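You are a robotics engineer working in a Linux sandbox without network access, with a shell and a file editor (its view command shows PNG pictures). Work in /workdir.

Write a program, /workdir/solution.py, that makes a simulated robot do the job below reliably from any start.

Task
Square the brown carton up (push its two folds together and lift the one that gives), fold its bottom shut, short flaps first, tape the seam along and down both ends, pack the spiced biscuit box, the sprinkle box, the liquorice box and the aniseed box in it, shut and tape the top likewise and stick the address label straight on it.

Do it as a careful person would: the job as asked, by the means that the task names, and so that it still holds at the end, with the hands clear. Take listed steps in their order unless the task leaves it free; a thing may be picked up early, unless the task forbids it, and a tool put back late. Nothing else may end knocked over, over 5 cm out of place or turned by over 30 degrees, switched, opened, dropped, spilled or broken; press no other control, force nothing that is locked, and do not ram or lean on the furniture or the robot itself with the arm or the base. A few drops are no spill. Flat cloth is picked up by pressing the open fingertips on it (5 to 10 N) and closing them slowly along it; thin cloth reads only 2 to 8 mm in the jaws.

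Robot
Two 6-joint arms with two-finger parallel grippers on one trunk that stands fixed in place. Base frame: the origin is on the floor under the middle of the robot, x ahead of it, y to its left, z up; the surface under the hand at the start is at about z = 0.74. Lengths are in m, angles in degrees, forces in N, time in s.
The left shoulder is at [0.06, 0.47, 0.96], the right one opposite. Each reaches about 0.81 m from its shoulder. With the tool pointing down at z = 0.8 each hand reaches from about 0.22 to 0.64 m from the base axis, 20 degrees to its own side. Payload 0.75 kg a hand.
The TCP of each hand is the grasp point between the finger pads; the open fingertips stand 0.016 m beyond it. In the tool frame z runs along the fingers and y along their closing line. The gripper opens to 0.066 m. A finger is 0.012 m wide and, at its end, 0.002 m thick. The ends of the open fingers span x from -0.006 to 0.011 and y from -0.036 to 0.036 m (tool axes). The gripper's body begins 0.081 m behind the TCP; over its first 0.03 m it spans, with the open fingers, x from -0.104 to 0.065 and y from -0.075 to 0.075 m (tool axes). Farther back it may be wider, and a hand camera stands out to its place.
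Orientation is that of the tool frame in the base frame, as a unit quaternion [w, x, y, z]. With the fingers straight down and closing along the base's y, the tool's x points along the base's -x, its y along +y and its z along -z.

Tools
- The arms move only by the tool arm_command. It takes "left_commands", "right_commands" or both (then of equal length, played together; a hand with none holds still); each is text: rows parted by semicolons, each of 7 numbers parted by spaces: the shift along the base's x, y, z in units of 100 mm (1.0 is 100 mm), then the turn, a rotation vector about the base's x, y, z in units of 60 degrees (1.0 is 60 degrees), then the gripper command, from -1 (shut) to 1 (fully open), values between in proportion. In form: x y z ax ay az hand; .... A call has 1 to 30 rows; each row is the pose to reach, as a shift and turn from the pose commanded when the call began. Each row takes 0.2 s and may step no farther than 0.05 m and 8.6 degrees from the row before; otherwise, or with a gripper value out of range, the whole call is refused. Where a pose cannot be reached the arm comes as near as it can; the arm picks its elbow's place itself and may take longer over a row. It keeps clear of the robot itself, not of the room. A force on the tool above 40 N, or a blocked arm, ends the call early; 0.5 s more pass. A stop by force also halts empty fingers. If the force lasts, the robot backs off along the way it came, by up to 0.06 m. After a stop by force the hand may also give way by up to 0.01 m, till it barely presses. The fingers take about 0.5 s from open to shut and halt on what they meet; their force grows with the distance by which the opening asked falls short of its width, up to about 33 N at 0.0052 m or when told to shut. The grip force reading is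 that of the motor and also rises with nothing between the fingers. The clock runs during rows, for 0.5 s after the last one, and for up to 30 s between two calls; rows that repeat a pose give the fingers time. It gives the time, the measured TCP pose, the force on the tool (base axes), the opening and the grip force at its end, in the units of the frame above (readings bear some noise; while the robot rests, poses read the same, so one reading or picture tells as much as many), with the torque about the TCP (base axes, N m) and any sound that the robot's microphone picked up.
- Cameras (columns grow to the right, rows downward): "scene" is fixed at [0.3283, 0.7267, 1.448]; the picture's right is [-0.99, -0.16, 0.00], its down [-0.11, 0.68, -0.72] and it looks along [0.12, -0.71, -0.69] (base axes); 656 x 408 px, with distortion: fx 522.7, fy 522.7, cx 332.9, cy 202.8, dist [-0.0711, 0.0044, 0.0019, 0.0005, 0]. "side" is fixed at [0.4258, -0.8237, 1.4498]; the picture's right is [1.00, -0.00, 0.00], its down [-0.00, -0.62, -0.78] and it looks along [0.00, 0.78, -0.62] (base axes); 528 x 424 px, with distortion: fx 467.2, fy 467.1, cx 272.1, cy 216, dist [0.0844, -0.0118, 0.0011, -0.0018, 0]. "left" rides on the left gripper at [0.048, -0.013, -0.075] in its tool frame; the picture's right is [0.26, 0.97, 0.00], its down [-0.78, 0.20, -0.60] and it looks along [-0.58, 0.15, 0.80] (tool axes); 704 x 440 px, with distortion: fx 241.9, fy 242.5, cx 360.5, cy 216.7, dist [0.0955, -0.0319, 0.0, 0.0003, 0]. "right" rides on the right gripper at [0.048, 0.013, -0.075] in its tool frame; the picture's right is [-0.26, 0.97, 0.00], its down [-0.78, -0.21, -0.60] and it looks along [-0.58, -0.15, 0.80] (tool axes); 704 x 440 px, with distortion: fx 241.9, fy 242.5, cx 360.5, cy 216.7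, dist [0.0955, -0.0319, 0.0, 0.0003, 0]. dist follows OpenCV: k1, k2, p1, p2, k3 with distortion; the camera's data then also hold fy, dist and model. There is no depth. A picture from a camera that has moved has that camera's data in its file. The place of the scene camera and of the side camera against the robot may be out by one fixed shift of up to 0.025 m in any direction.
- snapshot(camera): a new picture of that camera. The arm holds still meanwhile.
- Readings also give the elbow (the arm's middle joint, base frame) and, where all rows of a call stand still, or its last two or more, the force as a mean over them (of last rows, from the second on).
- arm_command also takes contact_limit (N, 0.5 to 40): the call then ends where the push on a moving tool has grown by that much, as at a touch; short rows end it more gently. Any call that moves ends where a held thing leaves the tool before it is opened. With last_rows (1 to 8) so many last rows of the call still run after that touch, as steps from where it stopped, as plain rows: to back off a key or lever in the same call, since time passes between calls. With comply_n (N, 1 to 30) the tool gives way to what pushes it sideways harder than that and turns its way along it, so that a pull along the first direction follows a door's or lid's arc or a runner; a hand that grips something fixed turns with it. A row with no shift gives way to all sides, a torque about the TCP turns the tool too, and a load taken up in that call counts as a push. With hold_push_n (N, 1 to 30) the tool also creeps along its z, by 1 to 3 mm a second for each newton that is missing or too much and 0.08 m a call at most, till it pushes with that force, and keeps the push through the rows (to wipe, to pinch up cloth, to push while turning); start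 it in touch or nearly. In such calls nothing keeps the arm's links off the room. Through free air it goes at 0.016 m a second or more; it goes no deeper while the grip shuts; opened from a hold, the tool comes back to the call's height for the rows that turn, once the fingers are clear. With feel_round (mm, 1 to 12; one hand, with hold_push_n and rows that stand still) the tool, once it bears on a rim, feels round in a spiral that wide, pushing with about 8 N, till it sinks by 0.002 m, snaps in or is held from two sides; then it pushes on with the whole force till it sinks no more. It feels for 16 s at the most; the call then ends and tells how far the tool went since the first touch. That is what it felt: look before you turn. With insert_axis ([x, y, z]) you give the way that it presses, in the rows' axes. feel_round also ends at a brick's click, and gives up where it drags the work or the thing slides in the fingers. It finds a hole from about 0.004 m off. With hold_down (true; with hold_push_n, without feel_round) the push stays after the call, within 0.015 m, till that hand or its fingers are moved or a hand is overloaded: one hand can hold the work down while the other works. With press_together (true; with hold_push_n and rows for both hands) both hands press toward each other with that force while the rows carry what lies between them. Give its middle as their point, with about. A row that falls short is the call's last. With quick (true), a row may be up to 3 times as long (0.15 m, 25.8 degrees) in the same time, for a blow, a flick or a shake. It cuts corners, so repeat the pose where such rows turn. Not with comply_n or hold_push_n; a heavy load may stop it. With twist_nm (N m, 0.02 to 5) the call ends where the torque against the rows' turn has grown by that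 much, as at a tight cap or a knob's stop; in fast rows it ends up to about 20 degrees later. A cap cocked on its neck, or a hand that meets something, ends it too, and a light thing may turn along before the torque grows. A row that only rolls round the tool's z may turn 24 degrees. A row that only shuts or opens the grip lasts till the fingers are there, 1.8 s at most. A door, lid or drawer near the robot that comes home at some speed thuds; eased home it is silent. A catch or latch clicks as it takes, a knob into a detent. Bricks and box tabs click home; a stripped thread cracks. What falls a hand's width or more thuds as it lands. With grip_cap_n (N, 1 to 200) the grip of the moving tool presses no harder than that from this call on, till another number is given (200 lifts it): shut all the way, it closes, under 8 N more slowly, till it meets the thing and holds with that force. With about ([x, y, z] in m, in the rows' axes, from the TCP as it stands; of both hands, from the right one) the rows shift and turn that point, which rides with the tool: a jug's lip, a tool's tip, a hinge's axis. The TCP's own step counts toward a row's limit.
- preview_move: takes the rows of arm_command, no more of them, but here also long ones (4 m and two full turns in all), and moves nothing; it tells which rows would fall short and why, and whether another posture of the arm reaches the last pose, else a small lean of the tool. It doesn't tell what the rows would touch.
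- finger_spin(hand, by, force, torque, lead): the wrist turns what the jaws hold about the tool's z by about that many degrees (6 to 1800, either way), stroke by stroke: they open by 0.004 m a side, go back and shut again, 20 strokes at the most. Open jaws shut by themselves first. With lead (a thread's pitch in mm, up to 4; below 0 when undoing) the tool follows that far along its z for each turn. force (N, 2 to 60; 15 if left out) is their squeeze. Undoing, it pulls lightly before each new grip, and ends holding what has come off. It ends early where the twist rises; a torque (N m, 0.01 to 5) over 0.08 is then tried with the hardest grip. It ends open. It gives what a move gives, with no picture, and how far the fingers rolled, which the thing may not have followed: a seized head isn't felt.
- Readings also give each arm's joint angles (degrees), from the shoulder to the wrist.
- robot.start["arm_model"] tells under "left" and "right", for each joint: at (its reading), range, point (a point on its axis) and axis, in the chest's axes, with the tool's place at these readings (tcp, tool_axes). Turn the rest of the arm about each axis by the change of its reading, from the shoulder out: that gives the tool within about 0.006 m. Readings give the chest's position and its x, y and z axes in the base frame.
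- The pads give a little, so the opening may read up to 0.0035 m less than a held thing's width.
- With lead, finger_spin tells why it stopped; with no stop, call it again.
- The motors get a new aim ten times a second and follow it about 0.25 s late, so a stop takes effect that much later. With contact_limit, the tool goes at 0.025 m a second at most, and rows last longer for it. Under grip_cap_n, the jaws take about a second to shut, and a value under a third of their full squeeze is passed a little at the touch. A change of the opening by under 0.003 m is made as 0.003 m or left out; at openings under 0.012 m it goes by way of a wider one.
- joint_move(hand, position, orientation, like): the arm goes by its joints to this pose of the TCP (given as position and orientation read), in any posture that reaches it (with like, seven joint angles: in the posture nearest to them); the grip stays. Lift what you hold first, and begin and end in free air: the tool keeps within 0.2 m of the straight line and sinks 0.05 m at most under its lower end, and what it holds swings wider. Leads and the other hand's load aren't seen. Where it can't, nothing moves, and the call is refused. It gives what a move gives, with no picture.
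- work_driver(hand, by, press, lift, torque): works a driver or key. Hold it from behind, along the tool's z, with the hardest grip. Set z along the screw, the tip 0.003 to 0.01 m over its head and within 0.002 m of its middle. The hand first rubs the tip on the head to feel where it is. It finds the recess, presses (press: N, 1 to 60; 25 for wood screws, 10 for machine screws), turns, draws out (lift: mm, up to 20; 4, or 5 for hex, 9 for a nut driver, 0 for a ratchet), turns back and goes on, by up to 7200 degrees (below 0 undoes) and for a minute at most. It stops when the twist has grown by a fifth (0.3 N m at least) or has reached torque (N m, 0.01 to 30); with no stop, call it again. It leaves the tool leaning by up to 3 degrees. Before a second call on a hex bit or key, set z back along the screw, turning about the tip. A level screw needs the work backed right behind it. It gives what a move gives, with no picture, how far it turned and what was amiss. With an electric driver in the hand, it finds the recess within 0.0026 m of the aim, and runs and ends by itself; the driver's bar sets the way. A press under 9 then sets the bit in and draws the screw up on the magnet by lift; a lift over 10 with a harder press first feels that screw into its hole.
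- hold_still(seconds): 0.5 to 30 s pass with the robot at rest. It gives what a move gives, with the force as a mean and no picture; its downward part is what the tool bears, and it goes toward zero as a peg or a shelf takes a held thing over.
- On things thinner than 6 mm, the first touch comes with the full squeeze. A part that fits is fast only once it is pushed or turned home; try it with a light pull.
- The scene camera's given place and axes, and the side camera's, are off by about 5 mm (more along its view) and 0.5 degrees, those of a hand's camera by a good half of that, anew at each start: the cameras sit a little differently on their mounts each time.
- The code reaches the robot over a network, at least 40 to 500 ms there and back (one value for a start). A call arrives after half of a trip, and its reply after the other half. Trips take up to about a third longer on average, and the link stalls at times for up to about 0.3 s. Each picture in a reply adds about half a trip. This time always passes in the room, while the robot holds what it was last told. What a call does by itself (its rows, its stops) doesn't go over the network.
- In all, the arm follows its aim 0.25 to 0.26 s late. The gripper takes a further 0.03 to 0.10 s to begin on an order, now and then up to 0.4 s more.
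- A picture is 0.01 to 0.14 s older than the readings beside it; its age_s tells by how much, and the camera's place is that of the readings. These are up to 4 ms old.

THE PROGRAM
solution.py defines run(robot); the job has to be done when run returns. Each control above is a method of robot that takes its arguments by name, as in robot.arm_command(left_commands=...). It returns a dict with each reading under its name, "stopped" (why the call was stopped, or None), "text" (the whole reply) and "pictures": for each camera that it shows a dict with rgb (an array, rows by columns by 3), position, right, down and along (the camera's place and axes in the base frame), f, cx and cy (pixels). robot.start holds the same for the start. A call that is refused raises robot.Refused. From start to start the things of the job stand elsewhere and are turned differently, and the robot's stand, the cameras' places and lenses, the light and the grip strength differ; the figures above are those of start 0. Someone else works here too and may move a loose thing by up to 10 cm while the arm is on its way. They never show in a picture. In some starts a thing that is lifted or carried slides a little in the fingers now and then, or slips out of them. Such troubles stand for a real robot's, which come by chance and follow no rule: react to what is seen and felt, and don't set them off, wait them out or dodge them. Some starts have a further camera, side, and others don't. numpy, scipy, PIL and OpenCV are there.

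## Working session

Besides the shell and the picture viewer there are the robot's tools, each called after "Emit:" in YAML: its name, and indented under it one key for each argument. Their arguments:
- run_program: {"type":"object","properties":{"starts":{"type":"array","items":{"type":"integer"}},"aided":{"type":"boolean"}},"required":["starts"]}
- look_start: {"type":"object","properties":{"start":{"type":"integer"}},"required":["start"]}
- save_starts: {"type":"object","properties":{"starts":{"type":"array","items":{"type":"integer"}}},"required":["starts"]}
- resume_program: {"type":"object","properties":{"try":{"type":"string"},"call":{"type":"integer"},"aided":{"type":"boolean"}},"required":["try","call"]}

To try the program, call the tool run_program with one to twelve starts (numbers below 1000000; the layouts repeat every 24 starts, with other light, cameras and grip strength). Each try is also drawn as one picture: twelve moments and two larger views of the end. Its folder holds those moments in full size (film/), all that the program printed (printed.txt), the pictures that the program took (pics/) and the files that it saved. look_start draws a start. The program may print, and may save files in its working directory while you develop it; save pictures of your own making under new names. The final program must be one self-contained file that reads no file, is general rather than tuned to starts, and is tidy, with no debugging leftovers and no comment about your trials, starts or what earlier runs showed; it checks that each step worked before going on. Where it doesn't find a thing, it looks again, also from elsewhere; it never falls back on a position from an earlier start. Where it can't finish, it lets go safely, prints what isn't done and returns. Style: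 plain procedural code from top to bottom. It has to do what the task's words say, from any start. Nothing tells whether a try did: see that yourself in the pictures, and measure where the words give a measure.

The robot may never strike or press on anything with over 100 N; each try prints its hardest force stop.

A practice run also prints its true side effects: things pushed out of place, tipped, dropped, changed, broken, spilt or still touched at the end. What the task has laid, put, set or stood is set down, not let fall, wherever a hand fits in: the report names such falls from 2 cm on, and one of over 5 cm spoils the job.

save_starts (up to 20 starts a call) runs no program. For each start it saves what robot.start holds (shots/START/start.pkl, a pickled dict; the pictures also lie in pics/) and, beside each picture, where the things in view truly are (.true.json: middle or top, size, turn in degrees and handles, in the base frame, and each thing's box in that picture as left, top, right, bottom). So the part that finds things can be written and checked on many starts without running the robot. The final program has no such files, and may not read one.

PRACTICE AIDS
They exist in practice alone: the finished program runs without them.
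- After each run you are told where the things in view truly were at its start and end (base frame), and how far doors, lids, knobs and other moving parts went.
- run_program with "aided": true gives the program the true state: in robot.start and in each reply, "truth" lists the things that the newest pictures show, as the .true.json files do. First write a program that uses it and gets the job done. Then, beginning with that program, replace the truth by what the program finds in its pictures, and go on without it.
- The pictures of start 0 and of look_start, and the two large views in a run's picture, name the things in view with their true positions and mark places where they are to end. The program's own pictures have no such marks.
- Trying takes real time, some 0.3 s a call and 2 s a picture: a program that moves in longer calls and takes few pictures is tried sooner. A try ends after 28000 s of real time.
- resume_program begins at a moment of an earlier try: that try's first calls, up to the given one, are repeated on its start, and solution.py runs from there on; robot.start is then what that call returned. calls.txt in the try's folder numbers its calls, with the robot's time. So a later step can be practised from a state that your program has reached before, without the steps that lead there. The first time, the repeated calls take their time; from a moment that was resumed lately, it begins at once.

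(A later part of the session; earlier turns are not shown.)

```bash
cd /workdir && cat src/kin.py src/cam.py src/mot.py
```

```text
import numpy as np
import cv2
from scipy.ndimage import gaussian_filter1d
from scipy.optimize import least_squares
from scipy.spatial.transform import Rotation as Rot

UP = np.array([0.0, 0.0, 1.0])
TABLE = 0.74
SHOULDER = {'left': np.array([0.06, 0.47, 0.96]), 'right': np.array([0.06, -0.47, 0.96])}
MIRROR = {'left': -1.0, 'right': 1.0}
JOINT_LO = np.array([-175.0, -104.0, 2.0, -175.0, -105.0, -175.0])
JOINT_HI = np.array([175.0, 70.0, 178.0, 175.0, 126.0, 175.0])


def unit(v):
    v = np.asarray(v, float)
    return v / np.linalg.norm(v)


def rot(axis, deg):
    return cv2.Rodrigues(unit(axis) * np.radians(deg))[0]


def rotvec(M):
    return np.degrees(Rot.from_matrix(M).as_rotvec())


def from_quat(q):
    return Rot.from_quat([q[1], q[2], q[3], q[0]]).as_matrix()


def to_quat(M):
    return np.roll(Rot.from_matrix(M).as_quat(), 1)


def frame(z, x=None, y=None):
    z = unit(z)
    if x is None:
        x = np.cross(y, z)
    x = unit(np.asarray(x, float) - z * np.dot(x, z))
    return np.column_stack([x, np.cross(z, x), z])


def pose(p, M=None):
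    T = np.eye(4)
    T[:3, 3] = p
    if M is not None:
        T[:3, :3] = M
    return T


def shifted(T, d):
    return pose(T[:3, 3] + np.asarray(d, float), T[:3, :3])


def inv(T):
    return pose(-T[:3, :3].T @ T[:3, 3], T[:3, :3].T)


def at(T, p):
    return np.asarray(p, float) @ T[:3, :3].T + T[:3, 3]


def between(A, B, s):
    turn = cv2.Rodrigues(np.radians(rotvec(B[:3, :3] @ A[:3, :3].T)) * s)[0]
    return pose(A[:3, 3] + s * (B[:3, 3] - A[:3, 3]), turn @ A[:3, :3])


def rx(a):
    c, s = np.cos(a), np.sin(a)
    return np.array([[1, 0, 0], [0, c, -s], [0, s, c]])


def ry(a):
    c, s = np.cos(a), np.sin(a)
    return np.array([[c, 0, s], [0, 1, 0], [-s, 0, c]])


def rz(a):
    c, s = np.cos(a), np.sin(a)
    return np.array([[c, -s, 0], [s, c, 0], [0, 0, 1]])


TOOL_IN_FLANGE = np.array([[0, 0, 1.0], [0, 1, 0], [-1, 0, 0]])
UPPER_ARM = np.array([0.05955, 0, 0.3])
FOREARM, HAND = 0.3, 0.2


def fk(h, q, chain=False):
    m = MIRROR[h]
    a = np.radians(q)
    R2 = rz(m * a[0]) @ ry(a[1])
    elbow = SHOULDER[h] + R2 @ UPPER_ARM
    R3 = R2 @ ry(a[2] - np.pi / 2)
    wrist = elbow + R3[:, 0] * FOREARM
    R6 = R3 @ rx(m * a[3]) @ ry(a[4]) @ rx(m * a[5])
    T = pose(wrist + R6[:, 0] * HAND, R6 @ TOOL_IN_FLANGE)
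    return (T, elbow, wrist) if chain else T


def ik(h, T):
    """Joint solutions (elbow up, facing forward), the usual wrist posture first."""
    m = MIRROR[h]
    w = T[:3, 3] - T[:3, 2] * HAND - SHOULDER[h]
    d, r, l1 = np.linalg.norm(w), np.hypot(w[0], w[1]), np.linalg.norm(UPPER_ARM)
    if not 0.1 < d < l1 + FOREARM - 0.002:
        return []
    yaw = np.arctan2(w[1], w[0])
    rise = np.arctan2(w[2], r) + np.arccos((l1 * l1 + d * d - FOREARM ** 2) / (2 * l1 * d))
    q2 = np.arctan2(UPPER_ARM[2], UPPER_ARM[0]) - rise
    pitch = -np.arctan2(w[2] - l1 * np.sin(rise), r - l1 * np.cos(rise))
    W = (rz(yaw) @ ry(pitch)).T @ T[:3, :3] @ TOOL_IN_FLANGE.T
    out = []
    for s in (1, -1):
        q5 = s * np.arccos(np.clip(W[0, 0], -1, 1))
        q4 = np.arctan2(s * W[1, 0], -s * W[2, 0])
        q6 = np.arctan2(s * W[0, 1], s * W[0, 2])
        q = np.degrees([m * yaw, q2, pitch - q2 + np.pi / 2, m * q4, q5, m * q6])
        if np.all(q > JOINT_LO) and np.all(q < JOINT_HI):
            out.append(q)
    return out


def small_pose(x):
    """A pose from a shift in mm and a rotation vector in degrees."""
    return pose(np.asarray(x[:3]) / 1000, cv2.Rodrigues(np.radians(x[3:6]))[0])


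def make_view(pic):
    """A picture with its lens and its place (camera to base)."""
    K = np.array([[pic['f'], 0, pic['cx']], [0, pic.get('fy', pic['f']), pic['cy']], [0, 0, 1.0]])
    u, _, vt = np.linalg.svd(np.column_stack([pic['right'], pic['down'], pic['along']]))
    dist = np.zeros(5) if pic.get('dist') is None else np.array(pic['dist'], float)
    return {'rgb': np.ascontiguousarray(pic['rgb']), 'K': K, 'dist': dist, 'T': pose(pic['position'], u @ vt)}


def project(view, P, T=None):
    """Pixels of base points; NaN for points behind or far beside the camera."""
    c = at(inv(view['T'] if T is None else T), P)
    z = np.where(c[..., 2] > 0.01, c[..., 2], np.nan)
    x, y = c[..., 0] / z, c[..., 1] / z
    r2 = x * x + y * y
    r2 = np.where(r2 < 3.0, r2, np.nan)
    k1, k2, p1, p2, k3 = view['dist']
    g = 1 + r2 * (k1 + r2 * (k2 + r2 * k3))
    K = view['K']
    return np.stack([K[0, 0] * (x * g + 2 * p1 * x * y + p2 * (r2 + 2 * x * x)) + K[0, 2],
                     K[1, 1] * (y * g + p1 * (r2 + 2 * y * y) + 2 * p2 * x * y) + K[1, 2]], -1)


def rays(view, uv):
    n = cv2.undistortPoints(np.asarray(uv, float).reshape(-1, 1, 2), view['K'], view['dist']).reshape(-1, 2)
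    return np.column_stack([n, np.ones(len(n))]) @ view['T'][:3, :3].T


def on_level(view, uv, z):
    d, o = rays(view, uv), view['T'][:3, 3]
    return o + d * ((z - o[2]) / d[:, 2])[:, None]


def sample(img, uv):
    m = np.nan_to_num(uv, nan=-9.0).astype(np.float32)
    return cv2.remap(img, m[..., 0], m[..., 1], cv2.INTER_LINEAR, borderValue=0)


HANDS = ('left', 'right')
OPEN, SHUT = 0.066, 0.0
STICKING = np.array([0.24, 0.42, 0.38, 0.15, 0.11, 0.28])
SAG = np.array([0.0, 2.2, 1.5, 2.5, 1.65, 0.0])
S = {}


def call(name, **args):
    """One call to the robot; its readings are kept."""
    reply = getattr(S['robot'], name)(**args)
    if 'left_position' in reply:
        S['read'] = reply
    return reply


def read_pose(h):
    return pose(S['read'][h + '_position'], from_quat(S['read'][h + '_orientation']))


def read_joints(h):
    return np.delete(np.array(S['read'][h + '_joint angles']), 2)


def correction(h, q, offset):
    """From where the motors say a hand is to where it is. An offset holds six joint angles and the base's shift."""
    return shifted(fk(h, q + offset[:6]), offset[6:] / 1000) @ inv(fk(h, q))


def tool(h):
    return correction(h, read_joints(h), S['offset'][h]) @ read_pose(h)


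def force(h):
    return np.array(S['read'][h + '_ft_force'])


def opening(h):
    return S['read'][h + '_grip_width']


def levers(h, q):
    """How far the TCP rises per radian of each joint."""
    z = fk(h, q)[2, 3]
    return np.array([fk(h, q + d)[2, 3] - z for d in np.eye(6) * 0.1]) / np.radians(0.1)


def postures(h, T):
    return ik(h, shifted(T, -S['offset'][h][6:] / 1000))


def reached(h, q):
    return shifted(fk(h, q), S['offset'][h][6:] / 1000)


def nearest_joints(h, T, near):
    return min(postures(h, T), key=lambda q: np.abs(q - near).sum(), default=None)


def aim_here(h):
    S['aim'][h], S['q'][h] = tool(h), read_joints(h) + S['offset'][h][:6]


def begin(robot):
    S.clear()
    S.update(robot=robot, read=robot.start, aim={}, sent={}, grip={}, q={}, lead={}, offset={}, mount={})
    for h in HANDS:
        q = read_joints(h)
        S['offset'][h], S['grip'][h], S['lead'][h] = np.zeros(9), OPEN, np.zeros(6)
        S['sent'][h] = fk(h, q + SAG * levers(h, q))
        aim_here(h)
    S['mount'] = {camera: np.zeros(6) for camera in robot.start['pictures']}


def with_allowance(h, T):
    """The pose to command so that the soft, sticky joints come to rest at T."""
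    q = nearest_joints(h, T, S['q'][h])
    if q is None:
        return inv(correction(h, S['q'][h] - S['offset'][h][:6], S['offset'][h])) @ T
    S['lead'][h] = np.clip(S['lead'][h] + 2 * (q - S['q'][h]), -STICKING, STICKING)
    S['q'][h] = q
    return fk(h, q - S['offset'][h][:6] + S['lead'][h] + SAG * levers(h, q))


def play(rows, **options):
    """Sends rows of (pose, opening) per hand. False if the motion was cut short."""
    count = len(next(iter(rows.values())))
    for first in range(0, count, 30):
        texts, sent = {}, {}
        for h, own in rows.items():
            A = B = S['sent'][h]
            lines = []
            for T, w in own[first:first + 30]:
                T = with_allowance(h, T)
                size = max(np.linalg.norm((T - B)[:3, 3]) / 0.0495, np.linalg.norm(rotvec(T[:3, :3] @ B[:3, :3].T)) / 8.5)
                B = between(B, T, 1 / max(size, 1.0))
                row = (*(10 * (B - A)[:3, 3]), *(rotvec(B[:3, :3] @ A[:3, :3].T) / 60), np.clip(w / 0.033 - 1, -1, 1))
                lines.append(' '.join('%.4f' % v for v in row))
            texts[h + '_commands'], sent[h] = ';'.join(lines), B
        reply = call('arm_command', **texts, **options)
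        cut = bool(reply['stopped']) or 'out of reach' in reply['text']
        for h, own in rows.items():
            S['aim'][h], S['grip'][h] = own[first:first + 30][-1]
            S['sent'][h] = sent[h]
            if cut:
                S['sent'][h] = read_pose(h)
                aim_here(h)
        if cut:
            return False
    return True


def go(*stations, step=0.04, turn=7.5, rest=0, **options):
    """Moves through stations: dicts of hand -> pose and hand_grip -> opening."""
    used = [h for h in HANDS if any(h in s or h + '_grip' in s for s in stations)]
    now = {h: (S['aim'][h], S['grip'][h]) for h in used}
    rows = {h: [] for h in used}
    for s in stations:
        goal = {h: (s.get(h, now[h][0]), s.get(h + '_grip', now[h][1])) for h in used}
        n = s.get('rows', 1)
        for h in used:
            A, B = now[h][0], goal[h][0]
            n = max(n, np.linalg.norm(B[:3, 3] - A[:3, 3]) / s.get('step', step),
                    np.linalg.norm(rotvec(B[:3, :3] @ A[:3, :3].T)) / s.get('turn', turn))
        n = int(np.ceil(n - 1e-6))
        for h in used:
            rows[h] += [(between(now[h][0], goal[h][0], k / n), goal[h][1]) for k in range(1, n + 1)]
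        now = goal
    for h in used:
        rows[h] += [now[h]] * rest
    return play(rows, **options)


def posture(h, T):
    """The usual joint angles for a pose, or None."""
    return next((q for q in postures(h, T) if abs(q[3]) < 115), None)


def swing(goals, floor=0.0, **options):
    """Moves hands to poses along their joints, with the TCP kept above a floor on the way."""
    ends = {h: (S['q'][h].copy(), posture(h, T)) for h, T in goals.items()}
    n = 2
    for h, (a, b) in ends.items():
        way = [fk(h, a + (b - a) * s) for s in np.linspace(0, 1, 9)]
        for A, B in zip(way, way[1:]):
            n = max(n, 8 * np.linalg.norm((B - A)[:3, 3]) / 0.04, 8 * np.linalg.norm(rotvec(B[:3, :3] @ A[:3, :3].T)) / 7.5)
    stations = []
    for s in np.linspace(0, 1, int(np.ceil(n)) + 1)[1:]:
        station = {h: reached(h, a + (b - a) * s) for h, (a, b) in ends.items()}
        for h, T in station.items():
            T[2, 3] = max(T[2, 3], min(floor, (1 - s) * S['aim'][h][2, 3] + s * goals[h][2, 3]))
        stations.append(station)
    return go(*stations, step=0.05, turn=8.5, **options)


def settle(goals, tolerance=0.0015, tries=2):
    """Makes up for the sag and friction of the joints, in free air."""
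    for _ in range(tries):
        if max(np.linalg.norm((T - tool(h))[:3, 3]) for h, T in goals.items()) < tolerance:
            return
        for h in goals:
            shift, turn = (tool(h) - S['aim'][h])[:3, 3], tool(h)[:3, :3] @ S['aim'][h][:3, :3].T
            if np.linalg.norm(shift) > 0.008 or np.linalg.norm(rotvec(turn)) > 2.5:
                S['sent'][h] = pose(S['sent'][h][:3, 3] + shift, turn @ S['sent'][h][:3, :3])
                aim_here(h)
        go(steer(goals, gain=0.9, limit=0.05), rest=1)


def camera_pose(view, offset, mount):
    T = view['read'] @ small_pose(mount)
    return T if offset is None else correction(view['camera'], view['q'], offset) @ T


def look(camera):
    view = make_view(call('snapshot', camera=camera)['pictures'][camera])
    view.update(camera=camera, read=view['T'])
    if camera in HANDS:
        view.update(q=read_joints(camera), opening=opening(camera), tool=read_pose(camera))
    view['T'] = camera_pose(view, S['offset'].get(camera), S['mount'][camera])
    return view


def steer(goals, free=None, gain=0.7, limit=0.004):
    """One step that moves each hand's aim by what it is off its goal; a free direction is left as it is."""
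    station = {}
    for h, T in goals.items():
        miss = T[:3, 3] - tool(h)[:3, 3]
        if free is not None:
            miss -= free * (miss @ free)
        turn = np.clip(rotvec(T[:3, :3] @ tool(h)[:3, :3].T) * gain, -700 * limit, 700 * limit)
        A = S['aim'][h]
        station[h] = pose(A[:3, 3] + np.clip(gain * miss, -limit, limit), cv2.Rodrigues(np.radians(turn))[0] @ A[:3, :3])
    return station
```

```bash
cd /workdir && cat src/dbg.py src/start.py src/sq.py src/stand.py src/flap.py src/e3.py build.py
```

```text
# ---- development only ----
import pickle, os, sys
np.set_printoptions(precision=4, suppress=True, linewidth=200)
TR = {}
_call = call
NCALL = [0]
def call(name, **args):
    r = _call(name, **args)
    NCALL[0] += 1
    if name in ('arm_command','joint_move'):
        if r['stopped']: print('  STOP', NCALL[0], r['stopped'])
        for l in r['text'].split('\n'):
            if not any(l.startswith(k) for k in ('stop','time','left_','right_','chest','left joints','right joints')): print('  TEXT', NCALL[0], l[:200])
    for t in r.get('truth', []) or []:
        TR[t['name']] = dict(t, t=NCALL[0])
    return r
def dbegin(robot):
    begin(robot)
    for t in robot.start.get('truth', []) or []:
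        TR[t['name']] = dict(t, t=0)
    if RESUME is not None:
        st = pickle.loads(RESUME)
        S.update(st['S']); NCALL[0] = st['n']
        for k, v in st['TR'].items(): TR.setdefault(k, v)
def mark(name):
    pickle.dump({'S': {k: v for k, v in S.items() if k not in ('robot', 'read')}, 'n': NCALL[0], 'TR': TR}, open('mark_%s.pkl' % name, 'wb'))
    print('MARK', name, NCALL[0], 't=%.0f' % S['read']['time'])
def ang(n):
    t = TR.get('brown carton ' + n)
    return '?' if t is None else ('%.1f' % t['now'] if t['now'] < 9 else '%.0f' % t['now']) + ('' if t['t'] == NCALL[0] else '~')
def cs():
    c = TR['brown carton']
    return 'C%s y%.0f t%.0f%s wall L%s R%s | bot L%s R%s F%s B%s | top L%s R%s F%s B%s' % (c['centre'], c['yaw'], c['tilt'], '' if c['t'] == NCALL[0] else '~', ang('left wall'), ang('right wall'), *[ang(s + ' ' + e + ' flap') for e in ('bottom', 'top') for s in ('left', 'right', 'front', 'back')])
def hs(h):
    T = tool(h); A = S['aim'][h]
    return '%s p%s e%s r%s F%s w%.1f' % (h[0], np.round(T[:3, 3], 3), np.round((T - A)[:3, 3] * 1000).astype(int), np.round(rotvec(T[:3, :3] @ A[:3, :3].T), 1), np.round(force(h)).astype(int), opening(h) * 1000)
def wait(s): return call('hold_still', seconds=s)

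LOG=[]
_play=play
def play(rows,**o):
    ok=_play(rows,**o)
    if ok:
        for h in rows: LOG.append((h,S['q'][h]-S['offset'][h][:6],S['lead'][h].copy(),read_joints(h),force(h),S['read']['time'],S['sent'][h].copy(),np.array(S['read'][h+'_ft_torque']),read_pose(h)))
    return ok
def dump(): pickle.dump(LOG,open('log.pkl','wb'))
HIST=[]
def show(n,quiet=0):
    C=S['C'];c=TR['brown carton']
    s=' '.join([str(n),*['%s %s F%s'%(h[0],(at(inv(C),at(tool(h),CORNER[h]))*1000).round().astype(int),force(h).round().astype(int)) for h in HANDS],'w',ang('left wall'),str(c['tilt']),str(c['centre']),str(c['yaw'])])
    HIST.append(s)
    if not quiet: print(s)
    else: open('hist.txt','w').write('\n'.join(HIST))
def body():
    """true pose of the tube's middle from the walls' and flaps' centres"""
    g=lambda n:np.array(TR['brown carton '+n]['centre']) if 'brown carton '+n in TR else None
    return g


REST = {h: pose([0.33, -0.3 * m, 1.03], frame([0, 0.15 * m, -1], x=[-0.3, -m, 0])) for h, m in MIRROR.items()}


def survey():
    """Finds the flat carton and calibrates arms and cameras on it."""
    swing(REST, floor=0.95, rest=1)
    views = [look(camera) for camera in S['mount']]
    place = find_flat_carton(views)
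    middle = at(level_pose(*place), [0, -SHORT / 2, 0])
    for left, right in zip(*[survey_poses(h, middle, 7) for h in HANDS]):
        swing({'left': left, 'right': right}, floor=0.92, rest=1)
        views += [look(h) for h in HANDS]
    if TR:
        c = TR['brown carton']
        C, S['offset'], S['mount'], agree = calibrate(views, (*c['centre'][:2], c['yaw'] + 90), (0.4, 0.4, 0.3))
    else:
        C, S['offset'], S['mount'], agree = calibrate(views, place)
    print(np.round(place, 3), agree, {h: o.round(1) for h, o in S['offset'].items()})
    for h in HANDS:
        aim_here(h)
    swing(REST, floor=0.92)
    S['C'] = C


CORNER = {'left': np.array([-0.003, 0, 0.016]), 'right': np.array([0.008, 0, 0.016])}


def pusher(h, y, z, lean):
    """A hand leaning outward with a corner of its fingertips at (y, z) of the lying carton."""
    a = np.radians(lean)
    M = frame([0, MIRROR[h] * np.sin(a), -np.cos(a)], x=[0, 1, 0])
    return pose(np.array([0, y, z]) - M @ CORNER[h], M)


def on_arc(C, angle, squeeze=0.003, down=0.0):
    """Both hands on the two folds while the short walls stand at an angle."""
    t = np.radians(angle)
    left, right = np.interp(angle, [25, 60, 100], [15, 32, 53]), np.interp(angle, [25, 55, 100, 135, 150], [20, 5, -30, -32, -22])
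    face, past = np.radians(13 - right), 0.012
    y = -LONG / 2 - SHORT * np.cos(t) - 0.003 * np.sin(t) - past * np.sin(face) + squeeze
    z = 0.005 + SHORT * np.sin(t) - past * np.cos(face) - down
    return {'left': C @ pusher('left', LONG / 2 + CARD * np.sin(t) - squeeze, 0.011 * np.sin(np.radians(left)), left),
            'right': C @ pusher('right', y, z, right)}


def push_folds(C, height):
    """Pushes the folds together and lifts the upper one. True once the carton has opened."""
    across = C[:3, 1]
    start = {'left': C @ pusher('left', LONG / 2 + 0.008, 0.006, 15), 'right': C @ pusher('right', -LONG / 2 - SHORT - 0.012, height, 20)}
    swing({h: shifted(T, 0.1 * UP) for h, T in start.items()}, floor=0.9, rest=1)
    settle({h: shifted(T, 0.1 * UP) for h, T in start.items()}, 0.006)
    go({h: shifted(T, 0.02 * UP) for h, T in start.items()}, dict(start, left_grip=0.05, right_grip=0.05, step=0.006), rest=1)
    settle(start, 0.001, 3)
    lift, drag, flat, before = 0.0, [], None, None
    for _ in range(60):
        tips = {h: at(inv(C), at(tool(h), CORNER[h])) for h in HANDS}
        span, push = np.linalg.norm((tips['left'] - tips['right'])[1:]), -force('right') @ across
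        if span > LONG + SHORT + 0.004:
            drag = drag[-1:] + [np.clip(push, 0, 8)]
        push -= np.mean(drag or [3])
        if span < LONG + SHORT - 0.008 and lift < 0.04:
            return False
        if flat is None and push > 4 and span < LONG + SHORT + 0.004 and before - span < 0.0007:
            flat = span
        before = span
        if flat and lift > 0.05 and span < flat - 0.005:
            return True
        if flat and (push > 8 or lift < 0.02) and lift < 0.07:
            lift += 0.005 if lift < 0.02 else 0.008
        station = steer({'left': C @ pusher('left', 0, 0, 15), 'right': C @ pusher('right', 0, height + lift, 20)},
                        free=across, limit=0.008 if flat else 0.002)
        station['left'][2, 3] = S['aim']['left'][2, 3] + np.clip((force('left')[2] - 7) / 2500, -0.0015, 0.0015)
        station['left'][:3, 3] -= across * np.clip(tips['left'][1] - LONG / 2, 0, 0.003) * (force('left') @ across < 22)
        station['right'][:3, 3] += across * np.clip(((13 if lift < 0.07 else 19) - push) / 2000, -0.001, 0.002 + lift / 30)
        if not go(station, rest=1):
            return False
        show('%.0f %.1f %.0f' % (lift * 1000, span * 1000, push), 1)
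    return False


def on_flap(T, bend, depth=0.016, back=0.0):
    """The right hand on the upper long flap of the tube T, with that flap bent outward."""
    flap = T @ pose([-DEEP / 2, 0, SHORT / 2 + CARD / 2], ry(np.radians(bend)))
    M = frame(rz(np.radians(25))[:, 0], x=[0, -1, 0])
    return flap @ pose([depth - 0.0868, 0, 0] - M[:, 2] * back, M)


def stand_up(T, E):
    """Takes the lying tube T by a flap and rolls it on to its top flaps at E."""
    low = shifted(on_flap(T, 25), [0, 0, -0.012]) 
    swing({'right': shifted(low, -0.05 * low[:3, 2] + 0.1 * UP)}, floor=1.02)
    go({'right': shifted(low, -0.05 * low[:3, 2]), 'right_grip': OPEN}, {'right': shifted(low, -0.012 * UP), 'step': 0.012}, rest=1)
    print('at', cs()[:60], hs('right'))
    go({'right': low, 'right_grip': 0.03}, {'right': on_flap(T, 25), 'right_grip': SHUT, 'rows': 3}, rest=3)
    print('grip', cs(), hs('right'))
    edge = np.array([0.1372, 0, -SHORT / 2 - CARD])
    start, end = at(T, edge), at(E, [-SHORT / 2 - CARD, 0, 0])
    for a in range(10, 91, 10):
        s = min(a / 60, 1)
        R = between(T, E, s)[:3, :3] @ ry(np.radians(a))
        Q = pose(start + s * (end - start) + 0.015 * np.sin(np.pi * s) * UP - R @ edge, R)
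        go({'right': on_flap(Q, np.interp(a, [0, 60, 90], [25, 20, 0]))}, step=0.02, turn=5)
        print(a, cs()[:48], ang('back bottom flap'), hs('right')[20:])
    A = S['aim']['right']
    go({'right_grip': 0.04, 'rows': 3}, {'right': shifted(A, -0.05 * A[:3, 2])})


RIM, FLAP = DEEP / 2, 0.0868


def on_short_flap(h, E, angle, across):
    """Shut fingertips on the outside of the short flap at a hand's own end of the carton E."""
    out, a = np.array([0, -MIRROR[h], 0]), np.radians(angle)
    lean = np.interp(angle, [60, 175], [25, -12])
    M = frame(-out * np.sin(np.radians(lean)) - UP * np.cos(np.radians(lean)), x=out)
    r = np.interp(angle, [90, 150], [0.068, 0.06])
    p = [across, 0, RIM - CARD] + out * (LONG / 2 - r * np.sin(a) + CARD * np.cos(a)) + UP * (r * np.cos(a) + CARD * np.sin(a))
    return E @ pose(p - M @ [np.interp(angle + lean, [85, 95], [-0.003, 0.008]), 0, 0.016], M)


def holding_long_flap(h, E):
    out = np.array([0, -MIRROR[h], 0])
    return E @ pose([-SHORT / 2 - CARD / 2, 0, RIM + FLAP - 0.014] + 0.08 * out, frame(-0.574 * out - 0.819 * UP, x=-out))


def on_long_flap(h, E, angle, side, along=0.0):
    """Shut fingertips, leaning along the hinge, on the outside of the long flap on one side of the carton E."""
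    out, a = np.array([side, 0, 0]), np.radians(angle)
    own = np.array([0, -MIRROR[h], 0])
    M = frame(-0.64 * own - 0.77 * UP, x=-own)
    r = 0.07
    p = [0, along, RIM] + out * (SHORT / 2 - r * np.sin(a) + CARD * np.cos(a)) + UP * (r * np.cos(a) + CARD * np.sin(a))
    return E @ pose(p - M @ [-0.003, 0, 0.016], M)


def astride(h, E, tilt, gap, inside, along, height):
    """A hand astride the far long flap, its inner fingertip this far inside that wall and above the rim."""
    out = np.array([0, -MIRROR[h], 0])
    M = ry(np.radians(-tilt)) @ frame(-0.2 * out - UP, x=-out)
    inner = np.sign(M[0, 1]) * -gap / 2
    return E @ pose([SHORT / 2 - inside, 0, RIM + height] + along * out - M @ [0, inner, 0.016], M)
def run(robot):
    dbegin(robot)
    E=level_pose(0.373,-0.068,0,TABLE+0.1372)
    def st(t,w,d,y,z): return dict({h:astride(h,E,t,w,d,y,z) for h in HANDS},left_grip=w,right_grip=w)
    a=st(25,0.066,0.028,0.085,0.075)
    swing({h:shifted(a[h],-0.02*a[h][:3,2]) for h in HANDS},floor=1.05)
    for p in ((25,0.066,0.028,0.085,0.075),(25,0.066,0.028,0.08,0.045),(25,0.066,0.028,0.068,0.02),(25,0.066,0.025,0.065,-0.004),(35,0.05,0.02,0.065,-0.004),(45,0.035,0.015,0.065,-0.002),(50,0.018,0.012,0.065,0),(55,0.012,0.016,0.065,0.006),(30,0.045,0.02,0.065,0.01)):
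        go(st(*p),step=0.008,turn=3,rest=2);print(p[:2],cs()[:72],'F',force('left').round(),force('right').round())
        if p[0]==55: look('scene')
    go({h:shifted(S['aim'][h],-0.1*S['aim'][h][:3,2]) for h in HANDS},step=0.02)
    print(cs());look('scene');mark('latched')
import sys,glob,os
# usage: build.py part1 part2 ... [@run:mark]
parts=[a for a in sys.argv[1:] if not a.startswith('@')]
res=[a[1:] for a in sys.argv[1:] if a.startswith('@')]
s=''.join(open('/workdir/src/%s.py'%p).read() for p in parts)
if 'dbg' in parts:
    b=None
    if res:
        r,m=res[0].split(':')
        d=glob.glob('/workdir/runs/%03d_*'%int(r))[0]
        b=open(glob.glob(d+'/**/mark_%s.pkl'%m,recursive=True)[0],'rb').read()
        import pickle; print('resume',os.path.basename(d),pickle.loads(b)['n'])
    s+='\nRESUME = %r\n'%b
open('/workdir/solution.py','w').write(s)
compile(s,'solution.py','exec')
```

```bash
cd /workdir && cat src/see.py; cat src/e1.py; cat src/e2.py; cat src/turn.py; cat sh.py dev.py
```

```text
LONG, SHORT, DEEP, CARD = 0.24, 0.17, 0.101, 0.0035
FINGER = np.array([(x, y, z) for z, xs, ys in ((0.018, (-0.008, 0.011), (-0.002, 0.005)),
                                                (-0.035, (-0.011, 0.028), (-0.002, 0.026)),
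                                                (-0.062, (-0.014, 0.034), (-0.002, 0.036)))
                   for x in xs for y in ys])
LENS = {h: pose([0.048, 0.013 * m, -0.075], frame([-0.577, -0.1535 * m, 0.802], x=[-0.257 * m, 0.966, 0]))
        for h, m in MIRROR.items()}


def clear_of_fingers(view):
    """1 where a picture isn't covered by the fingers of its own hand."""
    mask = np.ones(view['rgb'].shape[:2], np.uint8)
    if view['camera'] in HANDS:
        for side in (1, -1):
            c = at(inv(LENS[view['camera']]), (FINGER + [0, view['opening'] / 2, 0]) * [1, side, 1])
            uv = c[:, :2] / np.maximum(c[:, 2:], 0.004) * 1.04 * view['K'][0, 0] + view['K'][:2, 2]
            cv2.fillConvexPoly(mask, cv2.convexHull(uv.astype(np.int32)), 0)
    return cv2.erode(mask, np.ones((11, 11), np.uint8))


def colours(view):
    """Redness, yellowness and brightness of each pixel."""
    if 'colours' not in view:
        f = cv2.GaussianBlur(view['rgb'].astype(np.float32), (0, 0), 0.8) + 4
        view['colours'] = np.log(f[..., 0] / f[..., 1]), np.log(f[..., 1] / f[..., 2]), f.max(2)
        view['clear'] = clear_of_fingers(view).astype(np.float32)
    return view['colours']


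def ramp(v, a, b):
    return np.clip((v - a) / (b - a), 0, 1)


def card_colour(view):
    red, yellow, bright = colours(view)
    return (ramp(red, 0.0, 0.1) * ramp(red, 0.55, 0.45) * ramp(yellow, 0.1, 0.18) * ramp(yellow, 0.68, 0.55)
            * ramp(bright, 30, 50))


def table_colour(view):
    red, yellow, bright = colours(view)
    return ramp(red, 0.03, -0.04) * ramp(yellow, -0.1, -0.03) * ramp(bright, 20, 35)


def warmth(view):
    f = view['rgb'].astype(np.float32)
    return cv2.GaussianBlur(2 * f[..., 0] - f[..., 1] - f[..., 2], (0, 0), 0.6) / 100


def edge_samples(a, b, inward, spacing=0.006):
    """Points along an edge, each with a second point along it and a third inside its face."""
    a, b = np.array(a, float), np.array(b, float)
    P = a + (b - a) * np.linspace(0.07, 0.93, max(3, int(np.linalg.norm(b - a) / spacing)))[:, None]
    return np.stack([P, P + 0.002 * unit(b - a), P + 0.002 * unit(inward)], 1)


def find_edges(view, field, samples, reach, least=0.04):
    """Searches across each edge sample for the steepest rise of a field toward its inside."""
    p, along, inside = np.moveaxis(project(view, samples), 1, 0)
    n = (along - p)[:, ::-1] * [-1, 1]
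    n *= (np.sign(((inside - p) * n).sum(1)) / (np.linalg.norm(n, axis=1) + 1e-9))[:, None]
    s = np.arange(-reach - 3, reach + 3.01, 0.5)
    uv = p[:, None] + n[:, None] * s[:, None]
    seen = cv2.erode((sample(view['clear'], uv) > 0.99).astype(np.uint8), np.ones((1, 11), np.uint8), borderValue=0)
    rise = gaussian_filter1d(sample(field, uv), 1.5 if reach < 10 else 3, axis=1, order=1) * seen
    k = np.clip((rise * (1 - 0.4 * np.abs(s) / reach)).argmax(1), 1, len(s) - 2)
    i = np.arange(len(k))
    a, b, c = rise[i, k - 1], rise[i, k], rise[i, k + 1]
    good = np.flatnonzero((b > least) & (a > 0) & (c > 0))
    at_s = s[k] + np.clip(0.25 * (a - c) / np.minimum(a - 2 * b + c, -1e-6), -0.25, 0.25)
    return good, (p + n * at_s[:, None])[good], n[good]


def edge_misses(view, P, found, T=None):
    good, uv, n = found
    return np.nan_to_num(((project(view, P[good], T) - uv) * n).sum(1), nan=50.0)


def level_pose(x, y, yaw, z=TABLE):
    return pose([x, y, z], rz(np.radians(yaw)))


def flat_outline():
    """The upper outline of the flat carton, about the middle of its lower long wall."""
    low, high, a, d, c = 2 * CARD, 0.0132, LONG / 2, LONG / 2 - SHORT, -LONG / 2 - SHORT
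    edges = [edge_samples([-0.05, a + 0.0005, low], [0.05, a + 0.0005, low], [0, -1, 0]),
             edge_samples([-0.05, c - 0.0005, high], [0.05, c - 0.0005, high], [0, 1, 0])]
    for s in (1, -1):
        edges += [edge_samples([s * 0.134, a - 0.003, low], [s * 0.134, d + 0.003, high], [-s, 0, 0]),
                  edge_samples([s * 0.1372, d - 0.003, high], [s * 0.1372, c + 0.003, high], [-s, 0, 0]),
                  edge_samples([s * 0.055, a - 0.003, low], [s * 0.133, a - 0.003, low], [0, -1, 0]),
                  edge_samples([s * 0.055, c + 0.003, high], [s * 0.137, c + 0.003, high], [0, 1, 0])]
    return np.concatenate(edges)


def calibrate(views, place, doubt=(60, 60, 20)):
    """Fits joint offsets, camera mounts and the flat carton's place to pictures of its outline."""
    cameras = sorted({v['camera'] for v in views})
    outline = flat_outline()
    spread = list(doubt) + [1.2, 0.8, 0.8, 2.5, 2.5, 5, 7, 7, 0.7] * 2
    for camera in cameras:
        spread += [3.5, 3.5, 5, 0.3, 0.3, 0.3] if camera in HANDS else [15, 15, 15, 0.6, 0.6, 0.6]
    spread = np.array(spread)

    def unpack(x):
        x = x * spread
        C = level_pose(place[0] + x[0] / 1000, place[1] + x[1] / 1000, place[2] + x[2])
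        return C, dict(zip(HANDS, x[3:21].reshape(2, 9))), dict(zip(cameras, x[21:].reshape(-1, 6)))

    def misses(x):
        C, offset, mount = unpack(x)
        P = at(C, outline[:, 0])
        return [edge_misses(v, P, f, camera_pose(v, offset.get(v['camera']), mount[v['camera']]))
                for v, f in zip(views, found)]

    x = np.zeros(len(spread))
    for reach in (50, 35, 20, 10, 5, 3):
        C, offset, mount = unpack(x)
        found = []
        for v in views:
            v['T'] = camera_pose(v, offset.get(v['camera']), mount[v['camera']])
            coarse = card_colour(v) * (1 - table_colour(v))
            found.append(find_edges(v, coarse if reach > 8 else warmth(v), at(C, outline), reach))
        for _ in range(3):
            r = np.concatenate(misses(x))
            J = np.array([np.concatenate(misses(x + d)) - r for d in np.eye(len(x)) * 0.01]).T / 0.01
            scale = max(reach / 5, 0.5)
            w = 1 / (1 + (r / scale) ** 2) / (4 * scale) ** 2
            x = x - np.linalg.solve(J.T @ (J * w[:, None]) + np.eye(len(x)), J.T @ (w * r) + x)
    agree = [int((np.abs(r) < 1).sum()) for r in misses(x)]
    return (*unpack(x), agree)


CELL = 0.004
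MAP_X, MAP_Y = np.meshgrid(np.arange(0.1, 0.9, CELL), np.arange(-0.76, 0.72, CELL))


def from_above(view, field, z):
    """A field of a picture laid out on a level over the table; 0 where it isn't seen."""
    colours(view)
    return sample(field * view['clear'], project(view, np.stack([MAP_X, MAP_Y, np.full(MAP_X.shape, z)], -1)))


def best_place(score, shape, reach, yaws):
    """Where a shape (a function of x and y) fits a map best: (fit, x, y, yaw)."""
    n = int(reach / CELL)
    X, Y = np.meshgrid(np.arange(-n, n + 1) * CELL, np.arange(-n, n + 1) * CELL)
    best = (-9.0,)
    for yaw in yaws:
        c, s = np.cos(np.radians(yaw)), np.sin(np.radians(yaw))
        kernel = shape(c * X + s * Y, c * Y - s * X).astype(np.float32)
        fit = cv2.filter2D(score, -1, kernel / np.abs(kernel).sum(), borderType=cv2.BORDER_CONSTANT)
        k = fit.argmax()
        best = max(best, (fit.flat[k], MAP_X.flat[k], MAP_Y.flat[k], yaw))
    return best


def rectangle(length, width, rim):
    def shape(x, y):
        outside = np.maximum(np.abs(x) - length / 2, np.abs(y) - width / 2)
        return (outside < 0) - 1.0 * ((outside >= 0) & (outside < rim))
    return shape


def find_flat_carton(views):
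    score = sum(from_above(v, card_colour(v) - table_colour(v), TABLE + 0.01) for v in views)
    fit, x, y, yaw = best_place(np.clip(score, -1, 1), rectangle(0.272, LONG + SHORT, 0.04), 0.31, range(-45, 46, 3))
    return (*at(level_pose(x, y, yaw), [0, SHORT / 2, 0])[:2], yaw) if fit > 0.4 else None


DOWN = frame(-UP, x=[-1, 0, 0])


def survey_poses(h, target, count):
    """Poses on a hand's own side whose camera sees the target, as unlike in their joints as may be."""
    found = []
    for x in (0.28, 0.38, 0.47):
        for out in (0.17, 0.26):
            for z in (0.93, 1.04):
                place = np.array([x, target[1] - MIRROR[h] * out, z])
                for roll in range(0, 360, 30):
                    for dip in (0, 20):
                        sight = frame(target - place - [0, 0, 0.05], x=rz(np.radians(roll))[:, 0]) @ rx(np.radians(-dip))
                        T = pose(place, sight @ LENS[h][:3, :3].T)
                        q = posture(h, T)
                        if q is not None and 15 < q[4] < 112 and abs(q[3]) < 80 and abs(q[5]) < 120 and T[2, 2] < -0.35:
                            found.append((q, T))
    Q = np.array([q for q, _ in found]) * [1.5, 1, 1, 1, 1, 0.6]
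    chosen = [int(np.abs(Q - Q.mean(0)).sum(1).argmin())]
    while len(chosen) < count:
        chosen.append(int(np.linalg.norm(Q[:, None] - Q[chosen], axis=2).min(1).argmax()))
    return [found[k][1] for k in sorted(chosen, key=lambda k: -Q[k, 5])]

def Z(h,a): return [0,MIRROR[h]*np.sin(np.radians(a)),-np.cos(np.radians(a))]
def stance(h,kind,a,up):
    out=np.array([0,-MIRROR[h],0.]);r=np.radians(a)
    if kind=='-x': return frame(Z(h,a),x=out),np.array([-0.003,0,0.016]),0.011*np.sin(r)+up,0.05
    if kind=='+x': return frame(Z(h,a),x=-out),np.array([0.008,0,0.016]),0.011*np.sin(r)+up,0.05
    return frame(Z(h,a),x=[-1,0,0]),np.array([0.0025,0,0.016]),0.001*np.sin(r)+up,0.0
def run(robot):
    dbegin(robot)
    y0={'left':0.12,'right':-0.29};sg={'left':-1,'right':1}
    last=None;home=S['C'][1,3]
    RA=('-x',15,0.001);RB=('-x',0,0.004);RC=('+x',20,0.005);RD=('+x',20,0.0035);RE=('+x',20,0.0065);LA=('-x',15,0);LB=('+x',18,0);LC=('+x',26,0)
    for L,R in ((LA,RA),(LA,RB),(LB,RA),(LB,RB),(LC,RA),(LC,RB),(LC,RC),(LC,RD),(LC,RE),(LB,RC),(LB,RD),(LB,RE),(LA,RC),(LA,RD)):
        c=TR['brown carton'];C=level_pose(*c['centre'][:2],c['yaw']+90);Y=C[:3,1]
        st={'left':stance('left',*L),'right':stance('right',*R)}
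        def tp(h,y,z):
            M,tip,z0,w=st[h];return C@pose(np.array([0,y,z+z0])-M@tip,M)
        if last is None or last!=(L[0],R[0]):
            if last: go({h:shifted(S['aim'][h],[0,0,0.15]) for h in HANDS})
            swing({h:tp(h,y0[h]-sg[h]*0.012,0.15) for h in HANDS},floor=0.88)
        last=(L[0],R[0])
        g={'left':tp('left',0.128,0.003),'right':tp('right',-0.298,0.002)}
        go({h:shifted(T,[0,0,0.02]) for h,T in g.items()},dict(g,left_grip=st['left'][3],right_grip=st['right'][3],step=0.006));settle(g,0.001,3)
        def show(n): return '%s %s %s w%s t%s y%.3f'%(n,*['%s %s F%s'%(h[0],(at(inv(C),at(tool(h),st[h][1]))*1000).round().astype(int),force(h).round().astype(int)) for h in HANDS],ang('left wall'),TR['brown carton']['tilt'],TR['brown carton']['centre'][1])
        lift=0;out=[];f=0;zc=None
        for k in range(40):
            zr=at(inv(C),at(tool('right'),st['right'][1]))[2]
            if f>4 and zc is None: zc=zr
            if zc: lift=min(0.018,lift+0.004)
            s=steer({'left':tp('left',0.12,-0.0005),'right':tp('right',-0.29,lift)},free=Y,limit=0.004)
            fz=force('left')[2]
            s['left'][2,3]=S['aim']['left'][2,3]+(0.0015 if fz>10 else -0.0015 if fz<5 else 0)
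            yl=at(inv(C),at(tool('left'),st['left'][1]))[1]
            adv=0 if zc and zr<zc+0.012 and f>6 else 0.0015
            ok=go({'left':shifted(s['left'],-Y*np.clip(yl-0.12,0,0.003)),'right':shifted(s['right'],Y*adv)},rest=1);out.append(show(k))
            f=-force('right')@Y
            if TR['brown carton left wall']['now']>4 or not ok or f>24 or max(np.linalg.norm(force(h)) for h in HANDS)>30: break
        print(L[:2],R,'zc %.1f f %.0f'%((zc or 0)*1000,f),out[-1][3:-7],TR['brown carton back wall']['centre'][2])
        go({'left':tp('left',0.13,0.004),'right':tp('right',-0.3,0.004)},step=0.006,rest=2)

CAM={'left':pose([0.048,-0.013,-0.075],np.column_stack([[0.26,0.97,0],[-0.78,0.2,-0.6],[-0.58,0.15,0.8]])),'right':pose([0.048,0.013,-0.075],np.column_stack([[-0.26,0.97,0],[-0.78,-0.21,-0.6],[-0.58,-0.15,0.8]]))}
def jgo(h,q1):
    q0=S['q'][h].copy(); n=int(np.abs(q1-q0).max()/4)+1
    return go(*[{h:fk(h,q0+(q1-q0)*k/n)} for k in range(1,n+1)],rest=1)
def run(robot):
    dbegin(robot)
    c=TR['brown carton']
    C=pose([c['centre'][0],c['centre'][1],TABLE],rot(UP,c['yaw']+90))
    mid=at(C,[0,-0.085,0]); rng=np.random.default_rng(1); data=[]
    D=frame([0,0,-1],x=[-1,0,0])
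    park={'left':pose([0.25,0.55,1.05],D),'right':pose([0.25,-0.6,1.05],D)}
    go(park)
    for h in HANDS:
        n=0
        while n<36:
            p=np.array([rng.uniform(0.25,0.5),mid[1]-MIRROR[h]*rng.uniform(-0.05,0.3),rng.uniform(0.9,1.05)])
            z=rot([*rng.normal(size=2),0],rng.uniform(0,75))@[0,0,-1]
            T=pose(p,frame(z,x=rng.normal(size=3)))
            Tc=T@CAM[h]; d=unit(mid-Tc[:3,3])
            if d@Tc[:3,2]<np.cos(np.radians(22)) or d[2]>-0.6: continue
            qs=[q for q in ik(h,T) if q[4]>20 and abs(q[3])<100 and abs(q[5])<150]
            if not qs: continue
            q=qs[0]; q0=S['q'][h]
            path=[fk(h,q0+(q-q0)*s) for s in np.linspace(0,1,12)]
            if min(P[2,3] for P in path)<0.89 or max(P[0,3] for P in path)>0.53 or min(P[0,3] for P in path)<0.22: continue
            if not jgo(h,q): continue
            v=look(h); n+=1
            data.append(dict(h=h,q=joints(h),T=tool(h),v=v,F=force(h),dq=np.sign(q-q0)))
        go({h:shifted(S['aim'][h],[0,0,0.05])});jgo(h,ik(h,park[h])[0])
    pickle.dump(dict(C=C,data=data),open('cal.pkl','wb'))


TIP = np.array([-0.003, 0, 0.016])


def pinch(P, gap, roll=0.0, skew=0.0):
    """Both hands with shut fingertips on the carton's end walls, on an axis through P."""
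    goals = {}
    for h in HANDS:
        turned = P @ pose([0, 0, 0], ry(np.radians(roll)))
        M = frame([0, MIRROR[h], 0], x=-UP) @ ry(np.radians(18))
        goals[h] = turned @ pose([0, -MIRROR[h] * (LONG / 2 + CARD + gap), MIRROR[h] * skew] - M @ TIP, M)
    return goals


def quarter_turn(P, top, end, skew=0.0):
    """Pinches the carton at P, lifts it so that it tips forward, and rolls it down until P is at end."""
    swing(pinch(shifted(P, 0.16 * UP), 0.05, -5, skew), floor=1.0)
    go(dict(pinch(P, 0.025, -5, skew), left_grip=SHUT, right_grip=SHUT), step=0.025, rest=1)
    settle(pinch(P, 0.008, -5, skew), 0.002, 3)
    go(pinch(P, -0.012, -5, skew), step=0.004, rest=1)
    print('pinched', cs()[:50], hs('left'), hs('right'))
    drop = top - (end[2, 3] - TABLE)
    run_in = np.sqrt(top ** 2 - (top - drop) ** 2) + 0.02
    first = end @ pose([-run_in, 0, drop + 0.006])
    go(pinch(shifted(P, 0.03 * UP), -0.012, 5, skew), pinch(first, -0.012, 40, skew), step=0.012, turn=4, rest=2)
    print('hanging', cs()[:50], hs('left'), hs('right'))
    for s in np.linspace(0, 1, 5)[1:]:
        go(pinch(end @ pose([-run_in * (1 - s), 0, drop * (1 - s ** 2)]), -0.012, 40 + 10 * s, skew), step=0.01)
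        print(cs()[:40], force('left').round(), force('right').round())
    go(pinch(end, 0.012, 50, skew), pinch(end, 0.05, 50, skew), step=0.008)
    go(pinch(shifted(end, 0.12 * UP), 0.07, 20, skew))
# usage: sh.py run cols scale [index list or camera filter]
from dev import *
d=sorted(glob.glob('runs/%03d_*'%int(sys.argv[1].split(':')[0])))
if ':' in sys.argv[1]: d=[x for x in d if x.endswith('start'+sys.argv[1].split(':')[1])]
d=d[0]
fs=[f for f in sorted(glob.glob(d+'/pics/*.png')) if '/000_' not in f]
sel=sys.argv[4:]
if sel and sel[0]=='film': fs=sorted(glob.glob(d+'/film/*.png'));sel=sel[1:]
if sel and sel[0]=='own': fs=sorted(glob.glob(d+'/*.png')+glob.glob(d+'/*.jpg'));fs=[f for f in fs if 'film' not in f];sel=sel[1:]
if sel and not sel[0].lstrip('-').replace(':','').replace('-','').isdigit(): fs=[f for f in fs if sel[0] in os.path.basename(f)];sel=sel[1:]
if sel:
    o=[]
    for s in sel:
        if ':' in s: o+=fs[slice(*[int(x) if x else None for x in s.split(':')])]
        else: o.append(fs[int(s)])
    fs=o
print(len(fs))
mont([gam(cv2.imread(f),0.75) for f in fs],'v/a.png',int(sys.argv[2]),float(sys.argv[3]),[os.path.basename(f) for f in fs])
import sys,json,glob,pickle,os,re
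import numpy as np, cv2
exec(open('/workdir/src/kin.py').read()+open('/workdir/src/cam.py').read())
from mont import mont
np.set_printoptions(precision=4,suppress=True,linewidth=200)
def loadview(f):
    p=json.load(open(f[:-4]+'.json')); p['rgb']=cv2.imread(f)[:,:,::-1]
    return make_view(p)
def ortho(v,T,xr,yr,res,z=0):
    xs=np.arange(xr[0],xr[1],res);ys=np.arange(yr[1],yr[0],-res)
    X,Y=np.meshgrid(xs,ys);P=at(T,np.stack([X,Y,0*X+z],-1))
    return sample(v['rgb'],project(v,P))
def grid(im,xr,yr,res,step=0.02):
    im=im.copy()
    for x in np.arange(np.ceil(xr[0]/step)*step,xr[1],step):
        u=int(round((x-xr[0])/res)); im[::4,min(u,im.shape[1]-1)]=(255,255,255); cv2.putText(im,'%d'%round(x*1000),(u+2,im.shape[0]-4),0,0.4,(255,255,0),1)
    for y in np.arange(np.ceil(yr[0]/step)*step,yr[1],step):
        u=int(round((yr[1]-y)/res)); im[min(u,im.shape[0]-1),::4]=(255,255,255); cv2.putText(im,'%d'%round(y*1000),(2,u-2),0,0.4,(255,255,0),1)
    return im
def gam(im,g=0.6): return (255*(im/255.)**g).astype('uint8')
def truth(s):
    th={}
    for k in (s%24,s%24+24):
        for f in glob.glob(f'/workdir/shots/{k}/pics/*.true.json'):
            for t in json.load(open(f))['things']: th.setdefault(t['name'],t)
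    return th
def startviews(s):
    d=pickle.load(open(f'/workdir/shots/{s}/start.pkl','rb'))
    return {c:make_view(p) for c,p in d['pictures'].items()}
def scatter(series,out,cols=3,size=(380,260)):
    ims=[]
    for name,x,y in series:
        im=np.full((size[1],size[0],3),255,np.uint8);x=np.array(x,float);y=np.array(y,float)
        x0,x1,y0,y1=x.min(),x.max()+1e-9,y.min(),y.max()+1e-9
        f=lambda a,b:(int(20+(a-x0)/(x1-x0)*(size[0]-40)),int(size[1]-20-(b-y0)/(y1-y0)*(size[1]-45)))
        cv2.line(im,f(x0,0),f(x1,0),(200,200,200));cv2.line(im,f(0,y0),f(0,y1),(200,200,200))
        for a,b in zip(x,y): cv2.circle(im,f(a,b),2,(200,0,0),-1)
        cv2.putText(im,'x %.3g..%.3g  y %.3g..%.3g'%(x0,x1,y0,y1),(4,size[1]-4),0,0.4,(0,0,0),1)
        ims.append(im)
    mont(ims,out,cols,1.0,[s[0] for s in series])
def flat_lines(C):
    L=[]
    def rect(x0,x1,y0,y1,z0,z1):
        P=[[x0,y0,z0],[x1,y0,z0],[x1,y1,z1],[x0,y1,z1]]
        for i in range(4): L.append(at(C,np.linspace(P[i],P[(i+1)%4],30)))
    rect(-0.0505,0.0505,0.12,-0.05,0.007,0.013);rect(-0.0505,0.0505,-0.05,-0.29,0.0135,0.0135)
    for s in (1,-1):
        rect(s*0.0505,s*0.134,0.117,-0.047,0.007,0.013);rect(s*0.0505,s*0.138,-0.053,-0.287,0.0135,0.0135)
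    return L
def draw(v,L,col=(255,0,0),im=None,T=None,sc=1):
    im=cv2.resize(v['rgb'],None,fx=sc,fy=sc,interpolation=cv2.INTER_CUBIC) if im is None else im
    for l in L:
        p=(project(v,l,T)+0.5)*sc-0.5
        for a,b in zip(p[:-1],p[1:]):
            if np.isfinite(a).all() and np.isfinite(b).all() and np.abs([a,b]).max()<5000: cv2.line(im,tuple(np.round(a*16).astype(int)),tuple(np.round(b*16).astype(int)),col,1,cv2.LINE_AA,4)
    return im
```

```bash
cd /workdir && ls runs/053_start18 runs/053_start18/* | head -60; ls runs/038_start18; tail -30 runs/053_start18/printed.txt
```

```text
runs/053_start18/calls.txt
runs/053_start18/film.png
runs/053_start18/mark_latched.pkl
runs/053_start18/printed.txt
runs/053_start18/solution.py

runs/053_start18:
calls.txt
film
film.png
mark_latched.pkl
pics
printed.txt
solution.py

runs/053_start18/film:
00_254s.png
01_254s.png
02_269s.png
03_269s.png
04_269s.png
05_277s.png
06_277s.png
07_282s.png
08_282s.png
09_282s.png
10_282s.png
11_282s.png

runs/053_start18/pics:
164_scene.json
164_scene.png
167_scene.json
167_scene.png
calls.txt
film
film.png
hist.txt
mark_square.pkl
printed.txt
solution.py
(25, 0.066) C[0.336, -0.1, 0.876] y-74 t90 wall L88 R88 | bot L51 R72 F0.8 B-0.0 | t F [-2.  1.  1.] [-2. -0.  2.]
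(25, 0.066) C[0.336, -0.1, 0.876] y-74 t90 wall L88 R88 | bot L51 R72 F0.8 B-0.0 | t F [ 1. -1.  2.] [1. 0. 2.]
(25, 0.066) C[0.335, -0.101, 0.876] y-74 t90 wall L88 R88 | bot L52 R72 F0.8 B0.5 |  F [ 2. -0.  3.] [1. 0. 3.]
(25, 0.066) C[0.334, -0.104, 0.876] y-75 t90 wall L88 R88 | bot L68 R80 F-2.0 B2.6 | F [ 2. -1.  5.] [1. 0. 5.]
(35, 0.05) C[0.322, -0.109, 0.875] y-74 t90 wall L90 R90 | bot L75 R84 F-1.9 B7.4 | F [ 6. -7.  4.] [6. 4. 2.]
  STOP 121 stopped in row 6 (left hand): the held thing left the tool; the commanded pose is now the measured one
(45, 0.035) C[0.311, -0.119, 0.876] y-70 t89 wall L89 R89 | bot L72 R82 F-1.5 B11 |  F [0. 1. 4.] [-1.  1.  4.]
  TEXT 122 right hand out of reach, approached as far as the arm can: row 2 (row 2: joint 6 at its end (1 is at the shoulder); short by 0.01 m and 1.0 degrees)
(50, 0.018) C[0.311, -0.117, 0.877] y-72 t84 wall L89 R89 | bot L72 R82 F-1.5 B12 |  F [ 0. -5. 10.] [ 1.  1. -2.]
  TEXT 123 right hand out of reach, approached as far as the arm can: row 1 (row 1: joint 6 at its end (1 is at the shoulder); short by 0.009 m and 3.0 degrees)
(55, 0.012) C[0.308, -0.117, 0.878] y-72 t82 wall L89 R89 | bot L73 R83 F-1.5 B12 |  F [ 1. -6. 10.] [3. 4. 0.]
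(30, 0.045) C[0.308, -0.12, 0.88] y-68 t91 wall L88 R88 | bot L73 R72 F-1.2 B0.4 | t F [-6.  6.  0.] [-5. -5. -2.]
C[0.307, -0.118, 0.876] y-68 t90 wall L88 R88 | bot L51 R72 F-1.2 B0.4 | top L0.0 R0.0~ F3.7~ B0.6
MARK latched 127 t=281
```

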